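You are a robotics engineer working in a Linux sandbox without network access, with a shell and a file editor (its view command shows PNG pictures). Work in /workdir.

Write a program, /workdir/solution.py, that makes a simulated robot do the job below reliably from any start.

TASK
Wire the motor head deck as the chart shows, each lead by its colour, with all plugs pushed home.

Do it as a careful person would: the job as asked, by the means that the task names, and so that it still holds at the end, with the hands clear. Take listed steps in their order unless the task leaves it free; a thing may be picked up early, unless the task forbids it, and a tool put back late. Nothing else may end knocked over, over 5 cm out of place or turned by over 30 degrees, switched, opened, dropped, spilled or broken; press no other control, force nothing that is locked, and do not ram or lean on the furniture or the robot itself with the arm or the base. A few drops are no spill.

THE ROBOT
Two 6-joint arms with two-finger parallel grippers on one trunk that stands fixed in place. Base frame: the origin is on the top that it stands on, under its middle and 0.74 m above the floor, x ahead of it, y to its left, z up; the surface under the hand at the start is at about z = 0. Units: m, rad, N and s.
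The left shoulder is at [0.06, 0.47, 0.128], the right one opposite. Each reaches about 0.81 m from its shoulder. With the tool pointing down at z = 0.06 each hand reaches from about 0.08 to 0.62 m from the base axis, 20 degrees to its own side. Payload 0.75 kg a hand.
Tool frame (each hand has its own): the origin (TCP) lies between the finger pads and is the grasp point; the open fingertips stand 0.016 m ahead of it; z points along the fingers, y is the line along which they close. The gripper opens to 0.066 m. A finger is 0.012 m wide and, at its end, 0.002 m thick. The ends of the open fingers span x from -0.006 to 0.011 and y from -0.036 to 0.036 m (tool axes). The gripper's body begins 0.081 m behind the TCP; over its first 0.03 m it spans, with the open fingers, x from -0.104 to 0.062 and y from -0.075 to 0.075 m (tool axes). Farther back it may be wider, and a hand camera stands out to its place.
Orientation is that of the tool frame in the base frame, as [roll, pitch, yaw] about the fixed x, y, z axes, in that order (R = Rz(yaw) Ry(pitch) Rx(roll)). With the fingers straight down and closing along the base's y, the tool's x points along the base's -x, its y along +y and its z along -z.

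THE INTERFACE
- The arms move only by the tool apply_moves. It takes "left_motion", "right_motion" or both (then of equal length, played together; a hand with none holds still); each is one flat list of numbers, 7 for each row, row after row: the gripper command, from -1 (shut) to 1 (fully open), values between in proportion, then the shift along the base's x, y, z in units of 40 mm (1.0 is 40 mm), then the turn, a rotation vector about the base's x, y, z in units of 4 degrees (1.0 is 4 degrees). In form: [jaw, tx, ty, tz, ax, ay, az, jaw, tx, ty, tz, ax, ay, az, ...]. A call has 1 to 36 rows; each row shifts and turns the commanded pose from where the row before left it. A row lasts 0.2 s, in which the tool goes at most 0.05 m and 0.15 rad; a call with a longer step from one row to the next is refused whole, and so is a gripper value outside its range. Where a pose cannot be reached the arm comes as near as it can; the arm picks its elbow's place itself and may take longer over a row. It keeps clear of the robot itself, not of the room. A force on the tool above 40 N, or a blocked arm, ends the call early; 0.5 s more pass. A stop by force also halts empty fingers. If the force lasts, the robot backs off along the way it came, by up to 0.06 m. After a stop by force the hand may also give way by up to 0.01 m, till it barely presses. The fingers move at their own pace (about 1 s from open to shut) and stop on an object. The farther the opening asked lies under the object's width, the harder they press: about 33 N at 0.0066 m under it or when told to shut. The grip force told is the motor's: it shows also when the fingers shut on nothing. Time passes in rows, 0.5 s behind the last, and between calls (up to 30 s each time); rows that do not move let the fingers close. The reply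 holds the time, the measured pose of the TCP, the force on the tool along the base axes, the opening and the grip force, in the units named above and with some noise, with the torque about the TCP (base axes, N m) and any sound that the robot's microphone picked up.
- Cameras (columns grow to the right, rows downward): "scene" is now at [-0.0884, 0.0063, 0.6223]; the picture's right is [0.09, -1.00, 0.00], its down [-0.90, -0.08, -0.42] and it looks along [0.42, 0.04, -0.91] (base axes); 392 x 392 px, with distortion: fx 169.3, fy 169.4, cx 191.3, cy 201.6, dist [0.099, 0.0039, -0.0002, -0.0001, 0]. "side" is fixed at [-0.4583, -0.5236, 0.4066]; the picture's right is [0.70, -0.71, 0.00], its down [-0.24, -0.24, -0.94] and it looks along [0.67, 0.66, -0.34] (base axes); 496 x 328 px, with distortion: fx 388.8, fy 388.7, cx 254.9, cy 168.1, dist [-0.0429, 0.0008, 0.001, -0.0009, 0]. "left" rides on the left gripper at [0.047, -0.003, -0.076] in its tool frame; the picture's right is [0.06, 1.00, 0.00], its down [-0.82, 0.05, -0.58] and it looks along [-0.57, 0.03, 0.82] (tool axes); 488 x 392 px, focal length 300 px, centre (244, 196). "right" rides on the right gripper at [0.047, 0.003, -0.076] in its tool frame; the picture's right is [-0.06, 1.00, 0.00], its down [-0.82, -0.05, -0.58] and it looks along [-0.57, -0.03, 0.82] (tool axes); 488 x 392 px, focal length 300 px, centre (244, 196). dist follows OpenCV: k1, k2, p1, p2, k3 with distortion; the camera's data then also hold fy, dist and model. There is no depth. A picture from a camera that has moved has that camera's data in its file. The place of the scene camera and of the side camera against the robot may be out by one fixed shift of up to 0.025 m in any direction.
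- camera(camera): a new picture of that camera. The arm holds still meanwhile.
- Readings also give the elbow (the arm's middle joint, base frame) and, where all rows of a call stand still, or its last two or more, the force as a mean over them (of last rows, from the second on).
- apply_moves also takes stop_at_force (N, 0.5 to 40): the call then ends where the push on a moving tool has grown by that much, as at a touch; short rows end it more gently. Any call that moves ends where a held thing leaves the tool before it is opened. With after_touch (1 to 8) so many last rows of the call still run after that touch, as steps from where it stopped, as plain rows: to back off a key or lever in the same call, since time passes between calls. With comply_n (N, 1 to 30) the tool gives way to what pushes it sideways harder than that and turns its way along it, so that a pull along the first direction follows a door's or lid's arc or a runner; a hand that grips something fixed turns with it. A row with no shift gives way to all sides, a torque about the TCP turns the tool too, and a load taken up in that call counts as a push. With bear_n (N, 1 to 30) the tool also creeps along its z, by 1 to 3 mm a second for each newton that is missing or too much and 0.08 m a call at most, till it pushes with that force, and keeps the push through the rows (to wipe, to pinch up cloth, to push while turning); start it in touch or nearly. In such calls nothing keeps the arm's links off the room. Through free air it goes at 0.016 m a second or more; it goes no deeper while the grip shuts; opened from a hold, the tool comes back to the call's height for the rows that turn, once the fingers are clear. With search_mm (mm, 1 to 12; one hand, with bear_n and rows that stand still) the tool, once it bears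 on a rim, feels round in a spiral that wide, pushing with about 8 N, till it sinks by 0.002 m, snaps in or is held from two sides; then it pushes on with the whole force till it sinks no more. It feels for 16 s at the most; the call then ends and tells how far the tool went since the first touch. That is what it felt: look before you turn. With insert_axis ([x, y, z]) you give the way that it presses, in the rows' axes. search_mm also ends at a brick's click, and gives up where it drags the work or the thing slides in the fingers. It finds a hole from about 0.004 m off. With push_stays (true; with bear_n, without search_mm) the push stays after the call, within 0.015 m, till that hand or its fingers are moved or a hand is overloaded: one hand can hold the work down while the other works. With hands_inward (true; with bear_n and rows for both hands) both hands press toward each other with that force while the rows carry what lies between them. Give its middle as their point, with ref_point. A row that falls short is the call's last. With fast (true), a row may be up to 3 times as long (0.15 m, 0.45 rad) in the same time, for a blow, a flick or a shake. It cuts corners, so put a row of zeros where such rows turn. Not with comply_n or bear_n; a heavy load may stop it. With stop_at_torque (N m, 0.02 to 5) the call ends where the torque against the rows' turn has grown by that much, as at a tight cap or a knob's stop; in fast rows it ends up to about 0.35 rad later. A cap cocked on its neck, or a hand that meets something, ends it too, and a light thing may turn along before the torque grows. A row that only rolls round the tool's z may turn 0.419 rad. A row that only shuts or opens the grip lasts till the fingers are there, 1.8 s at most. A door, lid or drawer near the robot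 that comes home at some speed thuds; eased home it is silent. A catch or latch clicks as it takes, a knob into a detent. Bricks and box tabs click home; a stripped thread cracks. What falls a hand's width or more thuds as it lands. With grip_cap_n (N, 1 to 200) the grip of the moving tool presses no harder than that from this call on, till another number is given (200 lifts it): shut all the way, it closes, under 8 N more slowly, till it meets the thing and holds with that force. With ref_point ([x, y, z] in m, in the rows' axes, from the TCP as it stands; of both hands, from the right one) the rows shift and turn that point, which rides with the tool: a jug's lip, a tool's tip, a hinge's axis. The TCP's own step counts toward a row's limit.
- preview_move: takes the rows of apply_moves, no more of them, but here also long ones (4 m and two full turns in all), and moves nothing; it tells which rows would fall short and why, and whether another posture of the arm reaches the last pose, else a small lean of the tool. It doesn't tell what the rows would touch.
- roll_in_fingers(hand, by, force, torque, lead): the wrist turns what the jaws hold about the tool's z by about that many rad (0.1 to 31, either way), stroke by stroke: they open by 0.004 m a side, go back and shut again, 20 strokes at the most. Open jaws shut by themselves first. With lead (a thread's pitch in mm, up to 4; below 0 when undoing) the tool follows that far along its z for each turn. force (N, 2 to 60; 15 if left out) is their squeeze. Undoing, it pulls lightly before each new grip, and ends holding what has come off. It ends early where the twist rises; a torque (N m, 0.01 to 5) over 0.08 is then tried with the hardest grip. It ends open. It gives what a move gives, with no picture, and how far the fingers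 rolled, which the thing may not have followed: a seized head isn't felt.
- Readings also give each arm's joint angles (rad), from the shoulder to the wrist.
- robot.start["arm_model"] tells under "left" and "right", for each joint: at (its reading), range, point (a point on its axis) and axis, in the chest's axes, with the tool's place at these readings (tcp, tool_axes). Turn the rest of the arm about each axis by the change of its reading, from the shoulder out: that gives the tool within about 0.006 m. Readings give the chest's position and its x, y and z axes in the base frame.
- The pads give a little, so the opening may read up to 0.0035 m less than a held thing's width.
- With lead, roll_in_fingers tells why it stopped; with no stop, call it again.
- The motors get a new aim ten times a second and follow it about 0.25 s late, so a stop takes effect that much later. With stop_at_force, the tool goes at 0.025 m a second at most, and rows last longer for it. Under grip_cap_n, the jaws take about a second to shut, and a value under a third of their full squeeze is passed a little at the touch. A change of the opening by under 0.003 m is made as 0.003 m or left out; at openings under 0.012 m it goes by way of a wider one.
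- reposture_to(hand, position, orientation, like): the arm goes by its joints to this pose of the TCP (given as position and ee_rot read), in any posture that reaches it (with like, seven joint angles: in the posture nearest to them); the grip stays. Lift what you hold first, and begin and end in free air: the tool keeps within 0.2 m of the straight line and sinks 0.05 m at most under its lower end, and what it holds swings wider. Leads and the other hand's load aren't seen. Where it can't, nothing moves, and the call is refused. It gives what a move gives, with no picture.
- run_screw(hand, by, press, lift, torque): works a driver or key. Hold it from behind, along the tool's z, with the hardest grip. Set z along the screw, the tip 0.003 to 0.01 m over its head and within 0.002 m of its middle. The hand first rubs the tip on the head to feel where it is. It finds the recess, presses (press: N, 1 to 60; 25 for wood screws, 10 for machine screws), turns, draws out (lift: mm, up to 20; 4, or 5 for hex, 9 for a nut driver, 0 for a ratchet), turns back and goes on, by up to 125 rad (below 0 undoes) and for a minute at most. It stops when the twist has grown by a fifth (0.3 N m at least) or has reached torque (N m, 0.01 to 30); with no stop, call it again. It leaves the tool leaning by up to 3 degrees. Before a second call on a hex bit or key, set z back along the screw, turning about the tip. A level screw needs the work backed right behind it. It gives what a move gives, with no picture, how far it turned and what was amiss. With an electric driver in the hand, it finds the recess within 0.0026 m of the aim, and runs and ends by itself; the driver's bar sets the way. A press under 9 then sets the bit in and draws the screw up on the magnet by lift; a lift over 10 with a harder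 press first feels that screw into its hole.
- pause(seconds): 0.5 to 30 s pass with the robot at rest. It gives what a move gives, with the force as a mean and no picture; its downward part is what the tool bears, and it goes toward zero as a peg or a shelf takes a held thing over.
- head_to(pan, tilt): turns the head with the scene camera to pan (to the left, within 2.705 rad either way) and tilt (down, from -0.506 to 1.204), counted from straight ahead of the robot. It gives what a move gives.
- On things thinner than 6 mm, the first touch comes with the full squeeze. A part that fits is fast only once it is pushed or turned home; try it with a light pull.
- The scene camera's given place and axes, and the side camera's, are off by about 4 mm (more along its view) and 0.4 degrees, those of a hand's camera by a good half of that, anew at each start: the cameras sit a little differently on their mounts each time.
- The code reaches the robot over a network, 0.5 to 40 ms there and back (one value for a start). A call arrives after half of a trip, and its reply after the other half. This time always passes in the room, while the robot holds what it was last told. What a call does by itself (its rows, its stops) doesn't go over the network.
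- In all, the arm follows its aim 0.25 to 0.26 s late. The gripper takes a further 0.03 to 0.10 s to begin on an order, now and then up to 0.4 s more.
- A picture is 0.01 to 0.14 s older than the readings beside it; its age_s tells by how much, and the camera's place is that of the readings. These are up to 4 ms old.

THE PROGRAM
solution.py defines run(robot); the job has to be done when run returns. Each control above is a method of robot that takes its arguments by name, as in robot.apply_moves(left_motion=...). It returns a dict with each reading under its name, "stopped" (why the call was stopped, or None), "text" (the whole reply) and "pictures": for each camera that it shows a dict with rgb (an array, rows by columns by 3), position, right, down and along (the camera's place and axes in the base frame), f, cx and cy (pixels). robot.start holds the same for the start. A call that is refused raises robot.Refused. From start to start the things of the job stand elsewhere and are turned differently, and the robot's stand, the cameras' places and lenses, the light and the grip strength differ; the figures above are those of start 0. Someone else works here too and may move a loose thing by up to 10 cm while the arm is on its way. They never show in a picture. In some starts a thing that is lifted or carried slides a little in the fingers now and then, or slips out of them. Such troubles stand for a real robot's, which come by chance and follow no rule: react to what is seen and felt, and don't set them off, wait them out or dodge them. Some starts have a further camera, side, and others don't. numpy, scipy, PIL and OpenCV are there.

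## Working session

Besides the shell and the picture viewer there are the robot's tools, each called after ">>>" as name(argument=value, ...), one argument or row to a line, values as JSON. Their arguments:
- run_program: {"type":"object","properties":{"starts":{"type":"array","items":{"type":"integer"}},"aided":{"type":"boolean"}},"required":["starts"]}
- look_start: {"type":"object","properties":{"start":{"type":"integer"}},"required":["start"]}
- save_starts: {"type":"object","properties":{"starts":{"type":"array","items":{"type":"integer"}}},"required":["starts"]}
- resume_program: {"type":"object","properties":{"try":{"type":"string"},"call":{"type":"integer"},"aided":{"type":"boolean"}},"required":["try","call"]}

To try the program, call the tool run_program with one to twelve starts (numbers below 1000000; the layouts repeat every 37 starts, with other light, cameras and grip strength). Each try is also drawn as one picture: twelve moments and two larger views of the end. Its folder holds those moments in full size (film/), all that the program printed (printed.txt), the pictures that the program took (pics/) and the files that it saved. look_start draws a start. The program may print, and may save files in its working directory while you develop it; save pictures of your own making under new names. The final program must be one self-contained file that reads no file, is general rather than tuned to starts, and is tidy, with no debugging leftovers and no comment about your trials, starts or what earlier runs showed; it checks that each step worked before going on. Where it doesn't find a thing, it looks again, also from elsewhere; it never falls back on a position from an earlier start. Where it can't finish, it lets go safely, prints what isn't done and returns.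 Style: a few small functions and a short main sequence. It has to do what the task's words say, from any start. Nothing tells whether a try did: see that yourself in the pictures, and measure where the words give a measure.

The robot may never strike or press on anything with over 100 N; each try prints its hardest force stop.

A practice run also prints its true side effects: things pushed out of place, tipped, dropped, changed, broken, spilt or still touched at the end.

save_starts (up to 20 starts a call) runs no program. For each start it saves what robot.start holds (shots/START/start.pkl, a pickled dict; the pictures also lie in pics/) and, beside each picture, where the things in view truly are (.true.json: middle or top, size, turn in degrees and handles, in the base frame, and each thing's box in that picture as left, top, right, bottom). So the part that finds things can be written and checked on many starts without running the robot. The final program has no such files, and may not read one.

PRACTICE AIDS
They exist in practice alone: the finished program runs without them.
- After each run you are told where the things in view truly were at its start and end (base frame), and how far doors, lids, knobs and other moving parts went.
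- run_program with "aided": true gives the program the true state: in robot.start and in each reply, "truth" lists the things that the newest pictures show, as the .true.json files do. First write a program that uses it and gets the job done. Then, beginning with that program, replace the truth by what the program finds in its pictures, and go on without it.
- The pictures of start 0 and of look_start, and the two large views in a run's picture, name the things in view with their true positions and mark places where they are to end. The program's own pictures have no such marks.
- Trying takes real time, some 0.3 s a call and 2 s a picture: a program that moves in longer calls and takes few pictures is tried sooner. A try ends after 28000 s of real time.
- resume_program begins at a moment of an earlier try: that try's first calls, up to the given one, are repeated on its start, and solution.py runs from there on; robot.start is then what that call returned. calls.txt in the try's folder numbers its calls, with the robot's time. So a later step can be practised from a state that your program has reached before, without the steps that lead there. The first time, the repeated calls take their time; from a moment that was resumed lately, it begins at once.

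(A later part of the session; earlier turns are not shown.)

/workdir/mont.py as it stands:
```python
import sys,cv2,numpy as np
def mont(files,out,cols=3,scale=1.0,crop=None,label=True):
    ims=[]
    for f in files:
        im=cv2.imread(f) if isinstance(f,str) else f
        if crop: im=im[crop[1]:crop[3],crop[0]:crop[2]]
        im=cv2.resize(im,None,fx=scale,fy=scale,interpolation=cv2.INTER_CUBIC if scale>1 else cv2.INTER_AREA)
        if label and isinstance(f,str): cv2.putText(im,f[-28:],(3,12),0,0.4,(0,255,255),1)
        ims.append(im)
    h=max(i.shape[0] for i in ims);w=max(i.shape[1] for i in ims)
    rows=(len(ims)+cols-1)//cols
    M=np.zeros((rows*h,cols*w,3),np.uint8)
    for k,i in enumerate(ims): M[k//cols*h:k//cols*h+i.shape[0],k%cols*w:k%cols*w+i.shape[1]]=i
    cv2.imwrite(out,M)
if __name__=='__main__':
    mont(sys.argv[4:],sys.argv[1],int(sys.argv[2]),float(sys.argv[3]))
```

View /workdir/tmp/a.png

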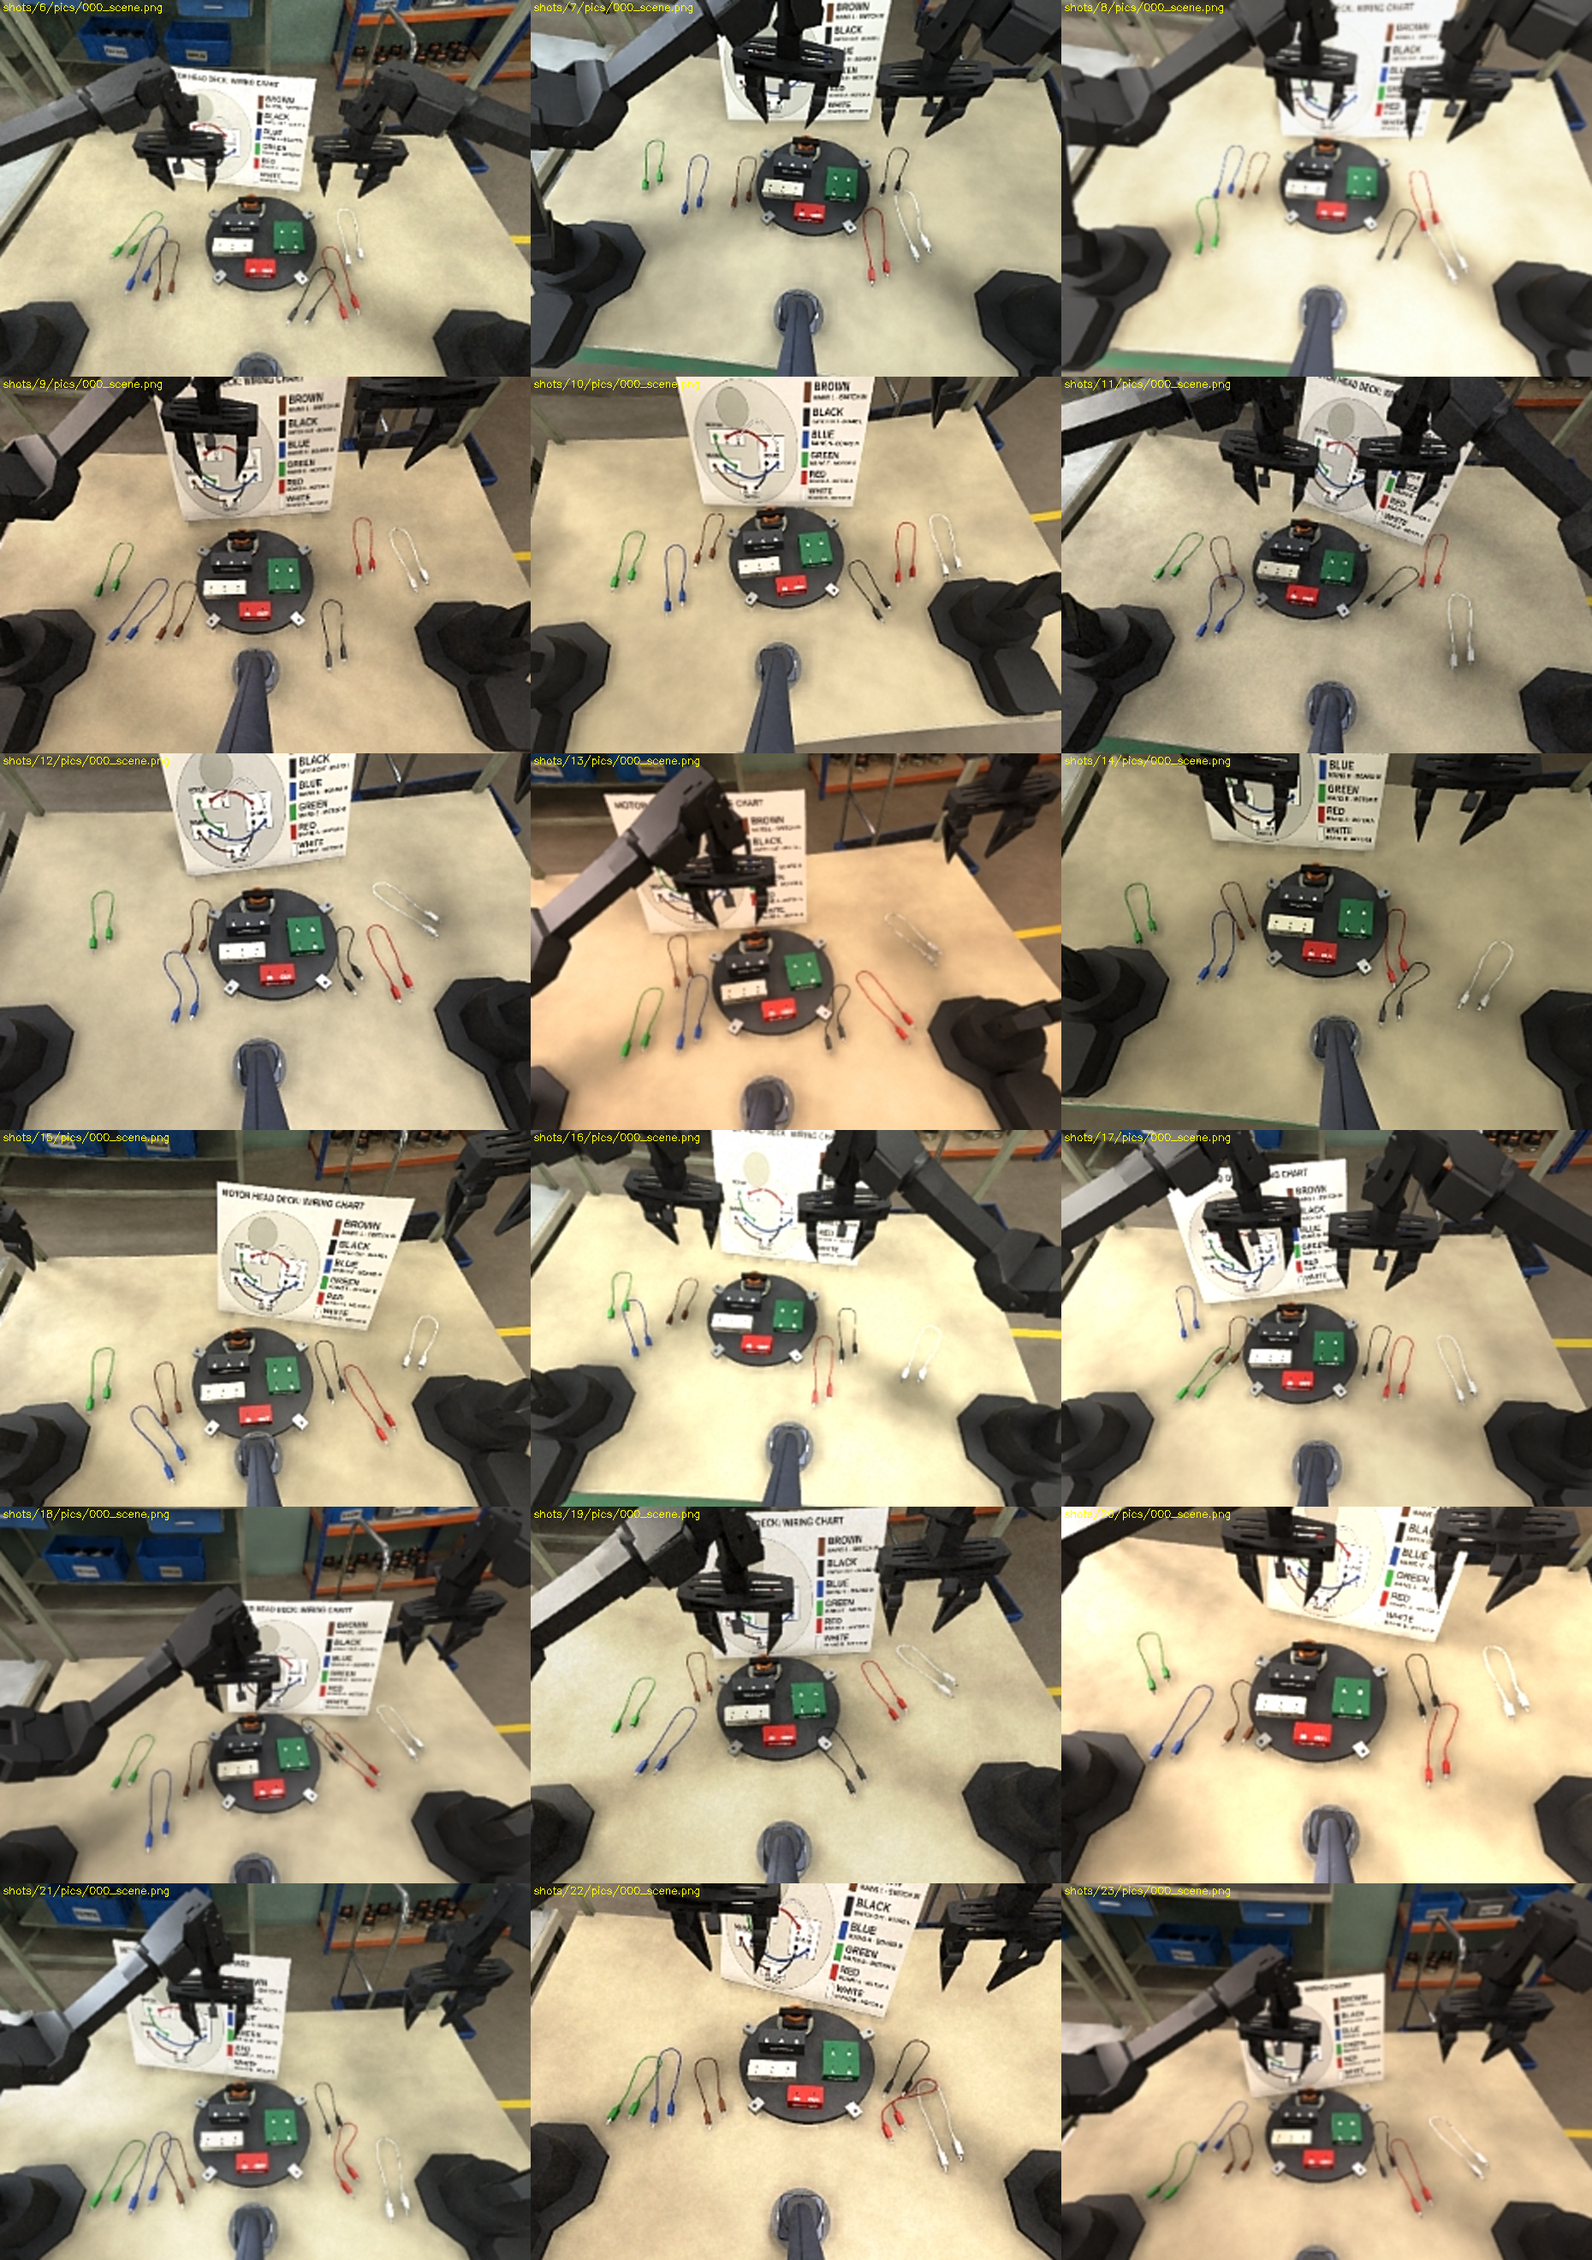

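```bash
cd /workdir; mkdir -p dev; cat > dev/base0.py <<'E'
import numpy as np, cv2, pickle, time
from scipy.spatial.transform import Rotation as Rot
np.set_printoptions(precision=4, suppress=True, linewidth=160)
def unit(v):
    v=np.asarray(v,float); return v/np.linalg.norm(v)
def toolR(yaw, lean):
    """fingers down, tool x along heading yaw (deg); lean>0 tips the fingers toward tool +x."""
    R0=np.array([[1,0,0],[0,-1,0],[0,0,-1.]])
    return Rot.from_euler('z',yaw,degrees=True).as_matrix()@R0@Rot.from_euler('y',lean,degrees=True).as_matrix()
class Bot:
    def __init__(s,robot):
        s.r=robot; s.last=robot.start; s.log=[]
        s.cmd={h:s.pose(h) for h in('left','right')}
        s.jaw={'left':1.,'right':1.}
    def pose(s,h):
        return np.array(s.last[h+'_position'],float),Rot.from_euler('xyz',s.last[h+'_ee_rot']).as_matrix()
    def rows(s,h,p,R,n):
        p0,R0=s.cmd[h]
        return ([s.jaw[h]]+list((p-p0)/n/0.04)+list(Rot.from_matrix(R@R0.T).as_rotvec(degrees=True)/n/4))*n
    def go(s,step=0.03,hold=0,**kw):
        goals={h:kw.pop(h) for h in('left','right') if h in kw}
        n=1
        for h,(p,R) in goals.items():
            p0,R0=s.cmd[h]
            n=max(n,int(np.ceil(np.linalg.norm(np.array(p)-p0)/step)),int(np.ceil(Rot.from_matrix(R@R0.T).magnitude()/0.13)))
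        a={h+'_motion':[float(x) for x in s.rows(h,np.array(p),R,n)+[s.jaw[h],0,0,0,0,0,0]*hold] for h,(p,R) in goals.items()}
        s.last=s.r.apply_moves(**a,**kw)
        for h,(p,R) in goals.items(): s.cmd[h]=(np.array(p,float),R)
        s.report(goals)
        return s.last
    def report(s,hs):
        for h in hs:
            p,R=s.pose(h)
            print('t=%.1f'%s.last['t'],h,'cmd',s.cmd[h][0],'err mm',((p-s.cmd[h][0])*1e3).round(1),'deg',Rot.from_matrix(R@s.cmd[h][1].T).as_rotvec(degrees=True).round(1),'F',s.last[h+'_ft_force'],'w',s.last[h+'_gripper_width'],'q',s.last[h+'_joint angles'],s.last['stopped'])
    def pic(s,c,tag=''):
        r=s.r.camera(camera=c)
        s.log.append(dict(tag=tag,cam=c,reply=r,last={k:v for k,v in s.last.items() if k!='pictures'}))
        return r['pictures'][c]
    def save(s):
        pickle.dump(s.log,open('log.pkl','wb'))
E
cat > dev/e1.py <<'E'
def run(robot):
    b=Bot(robot)
    r=b.go(left=([0.25,0.3,0.25],toolR(180,0)),right=([0.25,-0.3,0.25],toolR(180,0)))
    print(r['text']); print(r.keys(), list(r['pictures']))
    p=b.pic('scene'); print(b.log[-1]['reply'].keys(), b.log[-1]['reply']['text'])
    b.go(left=([0.25,0.05,0.17],toolR(180,35)))
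    b.pic('left')
    b.go(left=([0.22,0.09,0.10],toolR(180,25)))
    b.pic('left')
    b.go(left=([0.22,-0.02,0.10],toolR(180,25)))
    b.pic('left')
    b.go(left=([0.17,0.03,0.10],toolR(180,10)))
    b.pic('left')
    b.go(left=([0.2,0.2,0.16],toolR(180,10)))
    b.go(left=([0.09,0.215,0.08],toolR(180,35)),right=([0.09,-0.175,0.08],toolR(180,35)))
    b.pic('left');b.pic('right');b.pic('side')
    b.go(left=([0.09,0.215,0.03],toolR(180,20)),right=([0.09,-0.175,0.03],toolR(180,20)))
    b.pic('left');b.pic('right');b.pic('side')
    b.go(left=([0.2,0.215,0.16],toolR(180,0)),right=([0.2,-0.175,0.16],toolR(180,0)))
    b.go(left=([0.22,0.13,0.12],toolR(90,-55)),right=([0.24,-0.08,0.10],toolR(180,0)))
    b.pic('left');b.pic('right');b.pic('side');b.pic('scene')
    b.go(left=([0.22,0.15,0.16],toolR(90,-55)),right=([0.24,-0.08,0.10],toolR(270,0)))
    b.pic('left');b.pic('right');b.pic('side');b.pic('scene')
    b.save()
E
cat dev/base0.py dev/e1.py > solution.py
```

```text
(no output)
```

>>> run_program(
  starts=[0],
  aided=true,
)

```text
start 0: the program ran to its end; ended at 23 s after 30 calls; force stops 0; side effects: none; picture: runs/003_start0/film.png
truly, at the start (base frame, m): brown lead middle [0.376, 0.249, 0.002]; brown bullet plug middle [0.283, 0.264, 0.006], turned -101.0 degrees; brown bullet plug middle [0.297, 0.227, 0.006], turned -101.0 degrees; black lead middle [0.302, -0.116, 0.009]; black bullet plug middle [0.207, -0.13, 0.006], turned -76.0 degrees; black bullet plug middle [0.234, -0.158, 0.006], turned -76.0 degrees; blue lead middle [0.183, 0.203, 0.01]; blue bullet plug middle [0.082, 0.234, 0.006], turned -105.0 degrees; blue bullet plug middle [0.093, 0.196, 0.006], turned -105.0 degrees; green lead middle [0.286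, 0.391, 0.002]; green bullet plug middle [0.204, 0.445, 0.006], turned -114.0 degrees; green bullet plug middle [0.208, 0.406, 0.006], turned -114.0 degrees; red lead middle [0.19, -0.198, 0.002]; red bullet plug middle [0.089, -0.157, 0.006], turned -103.0 degrees; red bullet plug middle [0.1, -0.195, 0.006], turned -103.0 degrees; white lead middle [0.148, -0.273, 0.002]
truly, at the end (base frame, m): brown lead middle [0.376, 0.249, 0.002]; brown bullet plug middle [0.283, 0.264, 0.006], turned -101.0 degrees; brown bullet plug middle [0.297, 0.227, 0.006], turned -101.0 degrees; black lead middle [0.302, -0.116, 0.009]; black bullet plug middle [0.207, -0.13, 0.006], turned -76.0 degrees; black bullet plug middle [0.234, -0.158, 0.006], turned -76.0 degrees; blue lead middle [0.183, 0.203, 0.01]; blue bullet plug middle [0.082, 0.234, 0.006], turned -105.0 degrees; blue bullet plug middle [0.093, 0.196, 0.006], turned -105.0 degrees; green lead middle [0.286, 0.391, 0.002]; green bullet plug middle [0.204, 0.445, 0.006], turned -114.0 degrees; green bullet plug middle [0.208, 0.406, 0.006], turned -114.0 degrees; red lead middle [0.19, -0.198, 0.002]; red bullet plug middle [0.089, -0.157, 0.006], turned -103.0 degrees; red bullet plug middle [0.1, -0.195, 0.006], turned -103.0 degrees; white lead middle [0.148, -0.273, 0.002]
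xt', 'taken', 'truth', 'pictures']) taken
t=4.7 left cmd [0.25 0.05 0.17] err mm [1.  4.6 1.8] deg [ 0.3 -0.8  0.7] F [-2.4, 3.7, -2.6] w 0.0659 q [0.939, 0.578, 0.0, 1.025, 0.499, 1.878, 1.025] None
t=5.9 left cmd [0.22 0.09 0.1 ] err mm [ 1.6  1.5 -0.9] deg [0.8 0.1 0.8] F [1.2, -2.4, -0.9] w 0.0659 q [0.995, 0.396, 0.0, 1.52, 0.361, 1.487, 0.932] None
t=7.3 left cmd [ 0.22 -0.02  0.1 ] err mm [0.4 3.7 0.5] deg [-0.  -0.4  0.5] F [-2.9, 4.1, -1.4] w 0.0659 q [1.107, 0.73, 0.0, 0.939, 0.386, 1.663, 1.114] None
t=8.7 left cmd [0.17 0.03 0.1 ] err mm [ 0.8  1.6 -4.5] deg [ 0.5 -0.1  0. ] F [1.1, -2.8, -0.8] w 0.0659 q [1.251, 0.417, 0.0, 1.443, 0.168, 1.346, 1.21] None
t=10.6 left cmd [0.2  0.2  0.16] err mm [-1.7 -1.9  5.7] deg [-0.2 -0.3  0.5] F [0.8, -3.8, 0.3] w 0.0659 q [1.005, -0.099, 0.0, 1.906, 0.148, 1.426, 0.983] None
t=13.0 left cmd [0.09  0.215 0.08 ] err mm [ 3.2  1.9 10.2] deg [-0.3 -1.2  1.4] F [0.3, -0.5, 0.8] w 0.0659 q [1.045, -0.051, 0.0, 2.243, 0.536, 1.299, 0.827] None
t=13.0 right cmd [ 0.09  -0.175  0.08 ] err mm [ 2.9 -2.4  7.9] deg [ 0.4 -1.3 -0.6] F [-0.2, 0.1, 0.4] w 0.0659 q [1.11, 0.058, 0.0, 2.115, 0.552, 1.292, 0.874] None
t=14.2 left cmd [0.09  0.215 0.03 ] err mm [ 1.2  2.7 10.6] deg [-1.  -0.4  0.5] F [0.3, -0.3, 0.5] w 0.0659 q [1.194, -0.049, 0.0, 2.356, 0.394, 0.981, 0.953] None
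t=14.2 right cmd [ 0.09  -0.175  0.03 ] err mm [ 1.9 -0.2  7.5] deg [ 0.9 -0.5 -0.1] F [0.7, -0.1, 0.9] w 0.0659 q [1.244, 0.073, 0.0, 2.213, 0.396, 0.988, 1.0] None
t=16.1 left cmd [0.2   0.215 0.16 ] err mm [-3.   2.3 -1.2] deg [ 0.2  0.2 -0.2] F [-1.2, 0.2, -1.0] w 0.0659 q [1.073, -0.202, 0.0, 2.028, 0.002, 1.321, 1.068] None
t=16.1 right cmd [ 0.2   -0.175  0.16 ] err mm [-4.  -2.9 -6. ] deg [-1.   0.2  0.4] F [0.5, 0.5, -2.3] w 0.0659 q [1.138, -0.079, 0.0, 1.913, -0.003, 1.325, 1.133] None
t=19.6 left cmd [0.22 0.13 0.12] err mm [-4.1  1.6  5.2] deg [-0.1  1.1 -1.4] F [-0.6, -0.4, 1.5] w 0.0659 q [0.824, -0.164, 0.0, 2.44, 1.466, 0.621, -1.939] None
t=19.6 right cmd [ 0.24 -0.08  0.1 ] err mm [-0.4 -4.9  0.3] deg [-0.3 -0.3 -0. ] F [-2.4, -4.1, -0.5] w 0.0659 q [1.138, 0.288, 0.0, 1.618, -0.007, 1.239, 1.14] None
t=22.9 left cmd [0.22 0.15 0.16] err mm [-4.6  2.  -2.3] deg [ 0.6  1.5 -1.4] F [-0.6, -1.7, -1.4] w 0.0659 q [0.764, -0.293, 0.0, 2.421, 1.241, 0.703, -1.702] None
t=22.9 right cmd [ 0.24 -0.08  0.1 ] err mm [-3.7 -3.4 -0.1] deg [-0.4  1.4 -0.2] F [-2.1, -2.6, -1.0] w 0.0659 q [1.134, 0.297, 0.0, 1.606, 0.019, 1.257, -0.44] None
```

```bash
cd /workdir; ls -R runs/003_start0; head -40 runs/003_start0/printed.txt; cat runs/003_start0/calls.txt | head -12; python3 mont.py tmp/a.png 2 2 $(ls runs/003_start0/pics/*left.png | sed -n 2,5p)
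```

```text
runs/003_start0:
calls.txt
film
film.png
log.pkl
pics
printed.txt
solution.py

runs/003_start0/film:
00_0s.png
01_2s.png
02_2s.png
03_9s.png
04_14s.png
05_14s.png
06_20s.png
07_20s.png
08_20s.png
09_23s.png
10_23s.png
11_23s.png

runs/003_start0/pics:
000_left.json
000_left.png
000_right.json
000_right.png
000_scene.json
000_scene.png
000_side.json
000_side.png
002_scene.json
002_scene.png
004_left.json
004_left.png
006_left.json
006_left.png
008_left.json
008_left.png
011_left.json
011_left.png
014_left.json
014_left.png
015_right.json
015_right.png
016_side.json
016_side.png
019_left.json
019_left.png
020_right.json
020_right.png
021_side.json
021_side.png
025_left.json
025_left.png
026_right.json
026_right.png
027_side.json
027_side.png
028_scene.json
028_scene.png
030_left.json
030_left.png
031_right.json
031_right.png
032_side.json
032_side.png
033_scene.json
033_scene.png
t=2.4 left cmd [0.25 0.3  0.25] err mm [-0.1 -2.9  5.8] deg [-0.5 -0.1  0.1] F [1.0, -1.5, 1.6] w 0.0659 q [0.735, -0.339, 0.0, 1.826, 0.005, 1.648, 0.737] None
t=2.4 right cmd [ 0.25 -0.3   0.25] err mm [1.5 2.7 3.9] deg [ 0.1 -0.1  0. ] F [1.7, 1.7, 0.9] w 0.0659 q [0.735, -0.333, 0.0, 1.827, 0.002, 1.644, 0.733] None
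t: 2.4
left_position: [0.2499, 0.2971, 0.2558]
left_ee_rot: [-3.133, 0.001, -3.14]
left_ft_force: [1.0, -1.5, 1.6]
left_torque: [-0.02, -0.04, 0.06]
left_gripper_width: 0.0659
left_grip_force: 0.1
left_joint angles: [0.735, -0.339, 0.0, 1.826, 0.005, 1.648, 0.737]
left_elbow: [0.0279, 0.499, 0.431]
right_position: [0.2515, -0.2973, 0.2539]
right_ee_rot: [3.14, 0.002, -3.141]
right_ft_force: [1.7, 1.7, 0.9]
right_torque: [0.0, -0.03, -0.06]
right_gripper_width: 0.0659
right_grip_force: 0.1
right_joint angles: [0.735, -0.333, 0.0, 1.827, 0.002, 1.644, 0.733]
right_elbow: [0.029, -0.4979, 0.4309]
left joints allow a turn about the tool's z of: [3.665, -2.269]
right joints allow a turn about the tool's z of: [2.269, -3.665]
chest position: [0.0001, -0.0003, 0.1279]
chest axes: [[1.0, 0.0, 0.0], [0.0, 1.0, 0.0], [0.0, 0.0, 1.0]]
head pan, tilt: [0.087, 1.134]
dict_keys(['stopped', 'text', 't', 'left_position', 'left_ee_rot', 'left_ft_force', 'left_torque', 'left_gripper_width', 'left_grip_force', 'left_joint angles', 'left_elbow', 'right_position', 'right_ee_rot', 'right_ft_force', 'right_torque', 'right_gripper_width', 'right_grip_force', 'right_joint angles', 'right_elbow', "left joints allow a turn about the tool's z of", "right joints allow a turn about the tool's z of", 'chest position', 'chest axes', 'head pan, tilt', 'truth', 'pictures']) []
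dict_keys(['stopped', 'text', 'taken', 'truth', 'pictures']) taken
t=4.7 left cmd [0.25 0.05 0.17] err mm [1.  4.6 1.8] deg [ 0.3 -0.8  0.7] F [-2.4, 3.7, -2.6] w 0.0659 q [0.939, 0.578, 0.0, 1.025, 0.499, 1.878, 1.025] None
t=5.9 left cmd [0.22 0.09 0.1 ] err mm [ 1.6  1.5 -0.9] deg [0.8 0.1 0.8] F [1.2, -2.4, -0.9] w 0.0659 q [0.995, 0.396, 0.0, 1.52, 0.361, 1.487, 0.932] None
t=7.3 left cmd [ 0.22 -0.02  0.1 ] err mm [0.4 3.7 0.5] deg [-0.  -0.4  0.5] F [-2.9, 4.1, -1.4] w 0.0659 q [1.107, 0.73, 0.0, 0.939, 0.386, 1.663, 1.114] None
t=8.7 left cmd [0.17 0.03 0.1 ] err mm [ 0.8  1.6 -4.5] deg [ 0.5 -0.1  0. ] F [1.1, -2.8, -0.8] w 0.0659 q [1.251, 0.417, 0.0, 1.443, 0.168, 1.346, 1.21] None
t=10.6 left cmd [0.2  0.2  0.16] err mm [-1.7 -1.9  5.7] deg [-0.2 -0.3  0.5] F [0.8, -3.8, 0.3] w 0.0659 q [1.005, -0.099, 0.0, 1.906, 0.148, 1.426, 0.983] None
t=13.0 left cmd [0.09  0.215 0.08 ] err mm [ 3.2  1.9 10.2] deg [-0.3 -1.2  1.4] F [0.3, -0.5, 0.8] w 0.0659 q [1.045, -0.051, 0.0, 2.243, 0.536, 1.299, 0.827] None
t=13.0 right cmd [ 0.09  -0.175  0.08 ] err mm [ 2.9 -2.4  7.9] deg [ 0.4 -1.3 -0.6] F [-0.2, 0.1, 0.4] w 0.0659 q [1.11, 0.058, 0.0, 2.115, 0.552, 1.292, 0.874] None
t=14.2 left cmd [0.09  0.215 0.03 ] err mm [ 1.2  2.7 10.6] deg [-1.  -0.4  0.5] F [0.3, -0.3, 0.5] w 0.0659 q [1.194, -0.049, 0.0, 2.356, 0.394, 0.981, 0.953] None
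t=14.2 right cmd [ 0.09  -0.175  0.03 ] err mm [ 1.9 -0.2  7.5] deg [ 0.9 -0.5 -0.1] F [0.7, -0.1, 0.9] w 0.0659 q [1.244, 0.073, 0.0, 2.213, 0.396, 0.988, 1.0] None
t=16.1 left cmd [0.2   0.215 0.16 ] err mm [-3.   2.3 -1.2] deg [ 0.2  0.2 -0.2] F [-1.2, 0.2, -1.0] w 0.0659 q [1.073, -0.202, 0.0, 2.028, 0.002, 1.321, 1.068] None
t=16.1 right cmd [ 0.2   -0.175  0.16 ] err mm [-4.  -2.9 -6. ] deg [-1.   0.2  0.4] F [0.5, 0.5, -2.3] w 0.0659 q [1.138, -0.079, 0.0, 1.913, -0.003, 1.325, 1.133] None
t=19.6 left cmd [0.22 0.13 0.12] err mm [-4.1  1.6  5.2] deg [-0.1  1.1 -1.4] F [-0.6, -0.4, 1.5] w 0.0659 q [0.824, -0.164, 0.0, 2.44, 1.466, 0.621, -1.939] None
t=19.6 right cmd [ 0.24 -0.08  0.1 ] err mm [-0.4 -4.9  0.3] deg [-0.3 -0.3 -0. ] F [-2.4, -4.1, -0.5] w 0.0659 q [1.138, 0.288, 0.0, 1.618, -0.007, 1.239, 1.14] None
t=22.9 left cmd [0.22 0.15 0.16] err mm [-4.6  2.  -2.3] deg [ 0.6  1.5 -1.4] F [-0.6, -1.7, -1.4] w 0.0659 q [0.764, -0.293, 0.0, 2.421, 1.241, 0.703, -1.702] None
1 2.4 s apply_moves
2 2.4 s camera
3 4.7 s apply_moves
4 4.8 s camera
5 5.9 s apply_moves
6 5.9 s camera
7 7.3 s apply_moves
8 7.3 s camera
9 8.7 s apply_moves
10 8.7 s camera
11 10.6 s apply_moves
12 13.0 s apply_moves
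```

View /workdir/runs/003_start0/film.png

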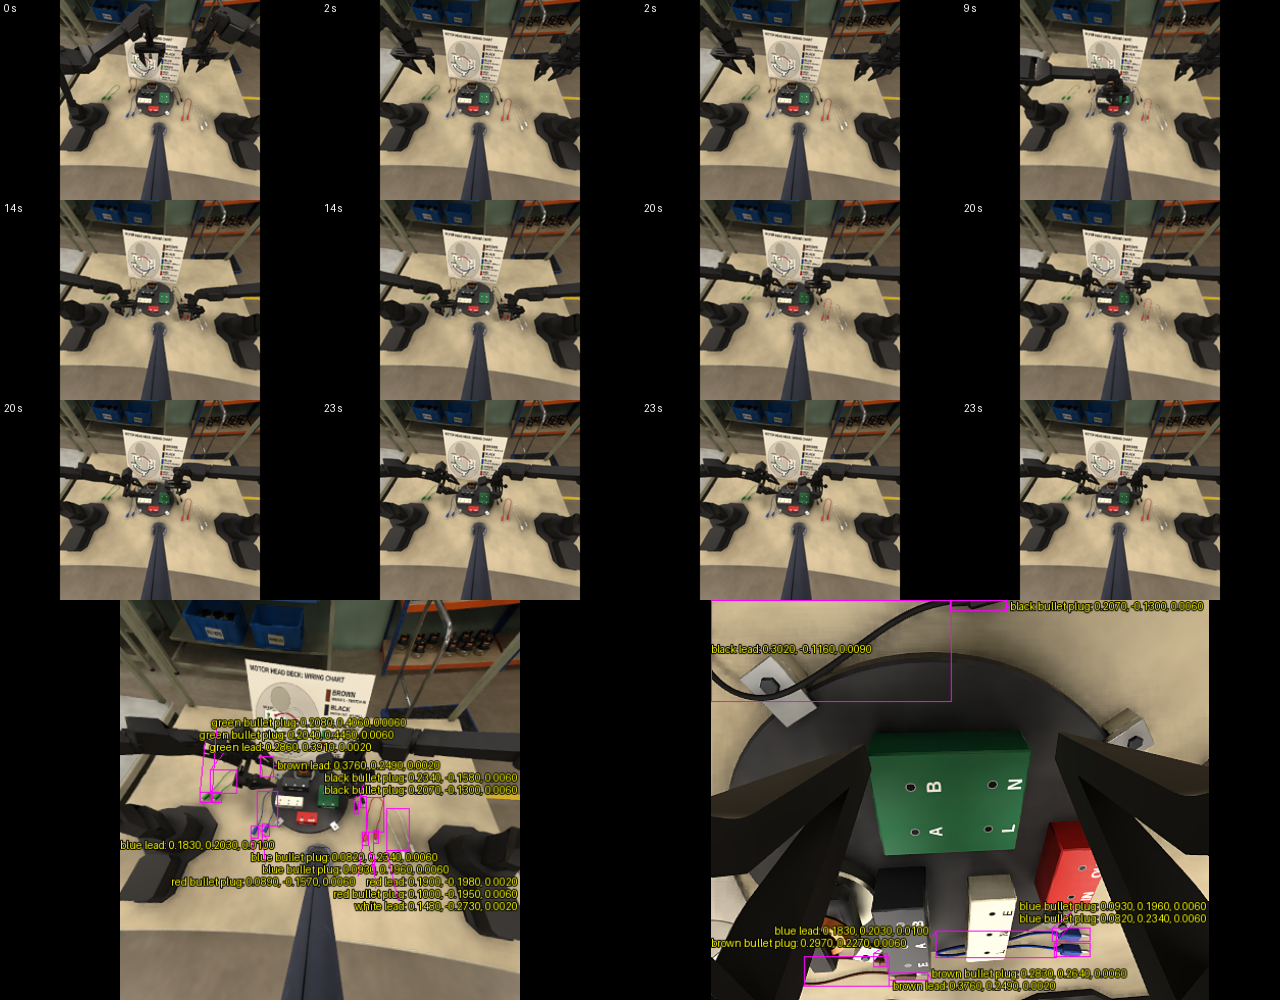

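View /workdir/tmp/a.png

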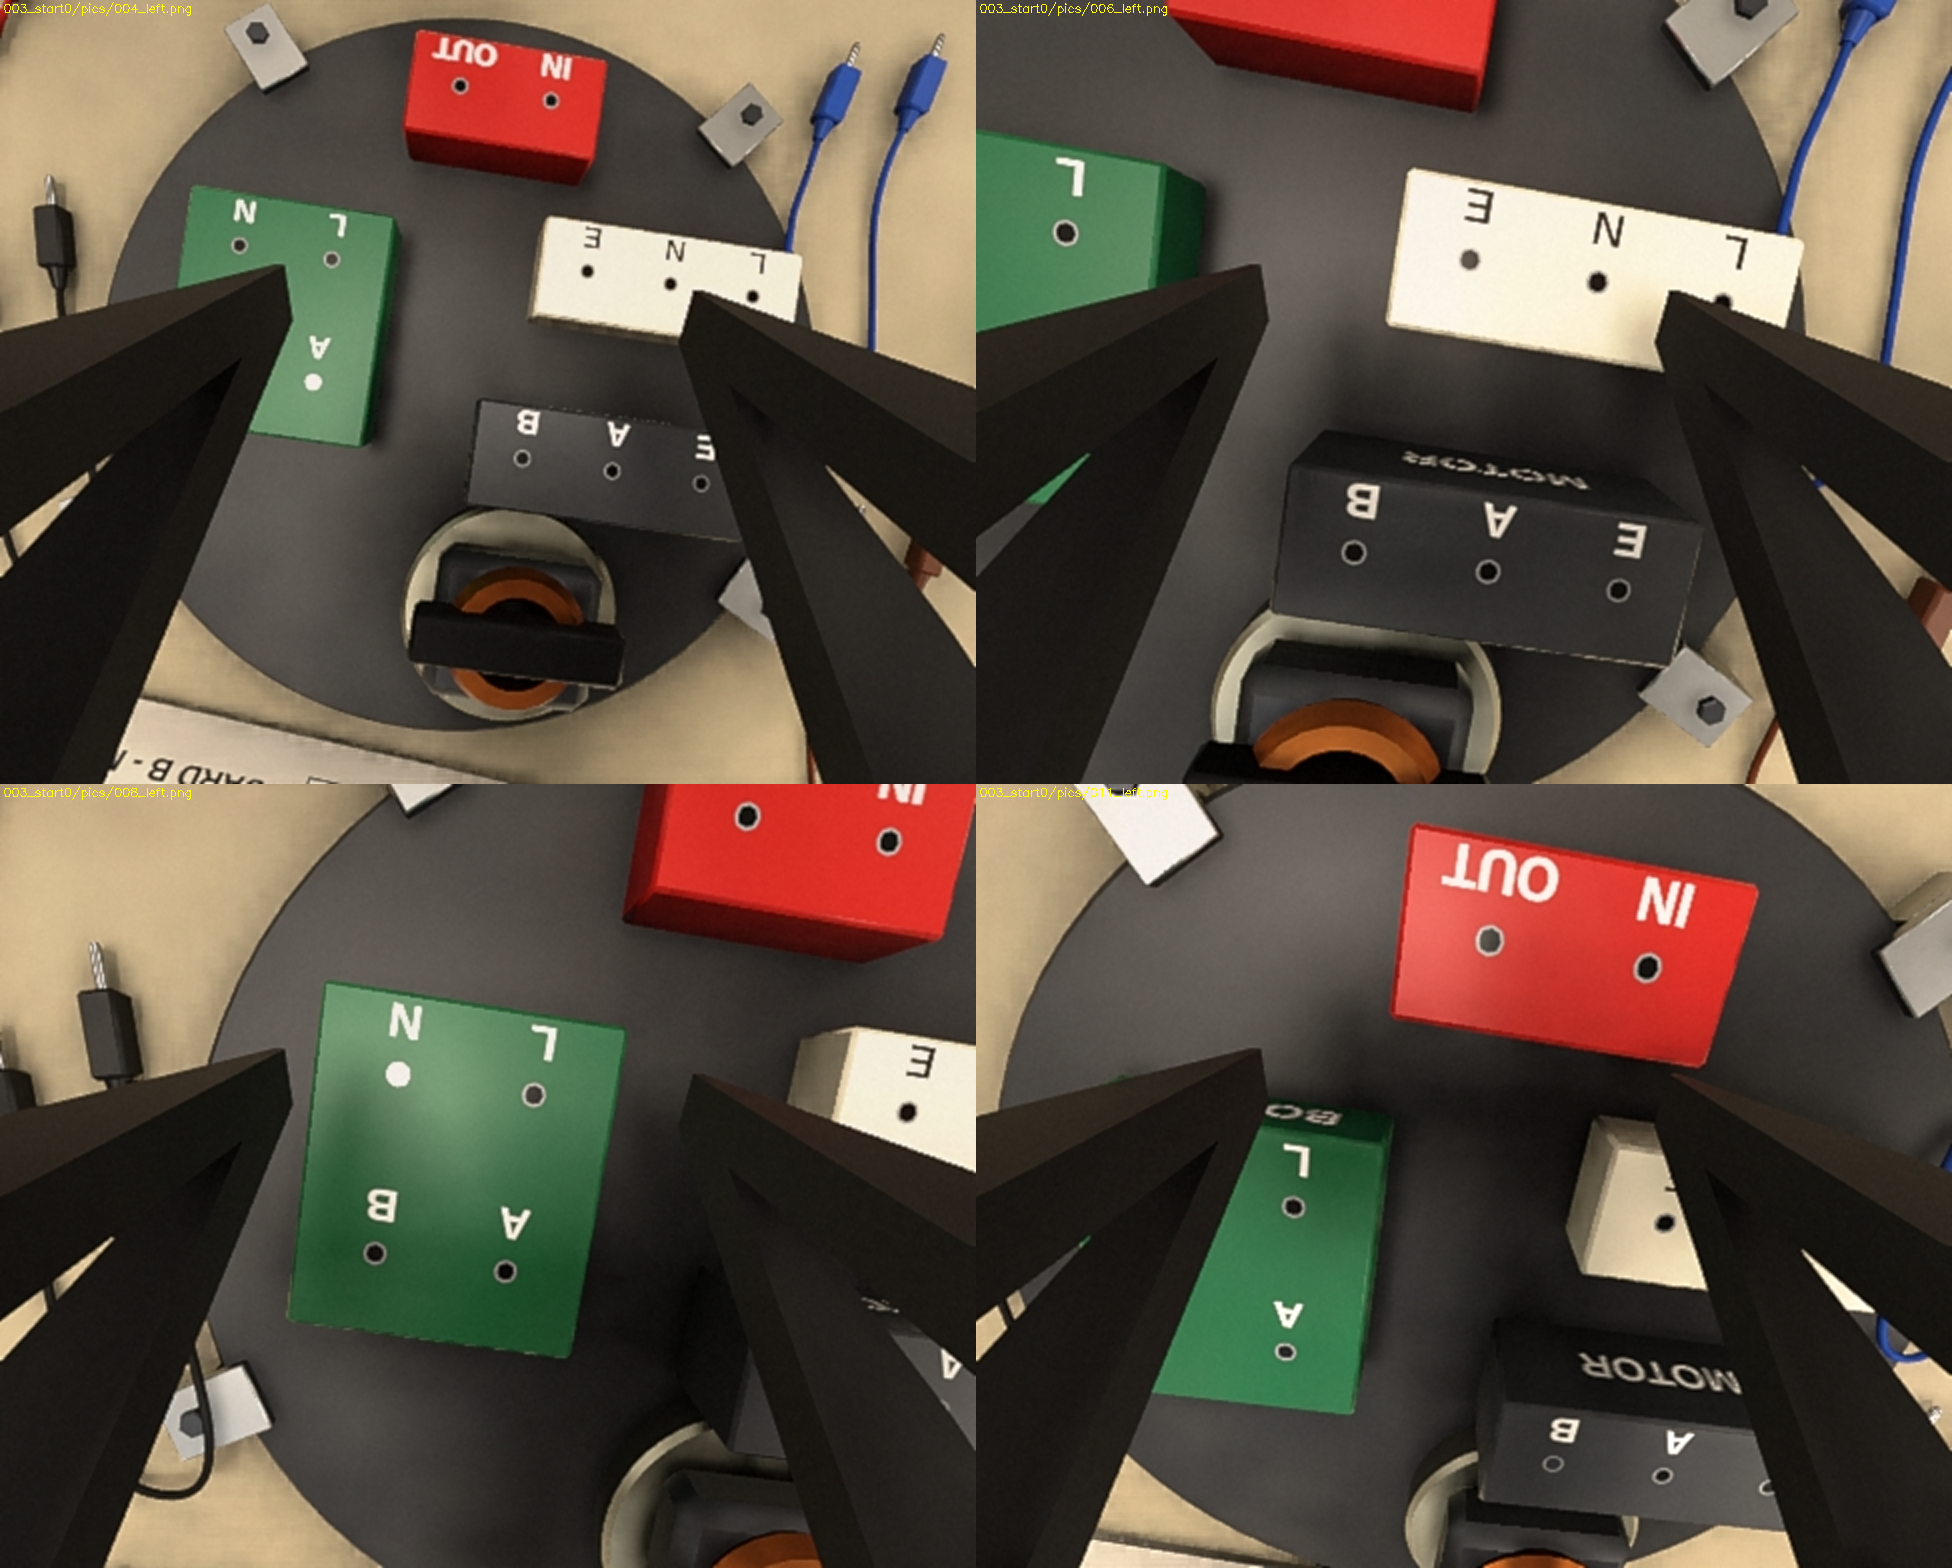

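```bash
cd /workdir; P=runs/003_start0/pics; python3 mont.py tmp/a.png 3 1.3 $P/014_left.png $P/015_right.png $P/016_side.png $P/019_left.png $P/020_right.png $P/021_side.png $P/025_left.png $P/026_right.png $P/027_side.png $P/030_left.png $P/031_right.png $P/032_side.png; python3 -c "
from mont import mont
mont(['$P/002_scene.png'],'tmp/b.png',1,6,(125,55,260,230))"
```

```text
(no output)
```

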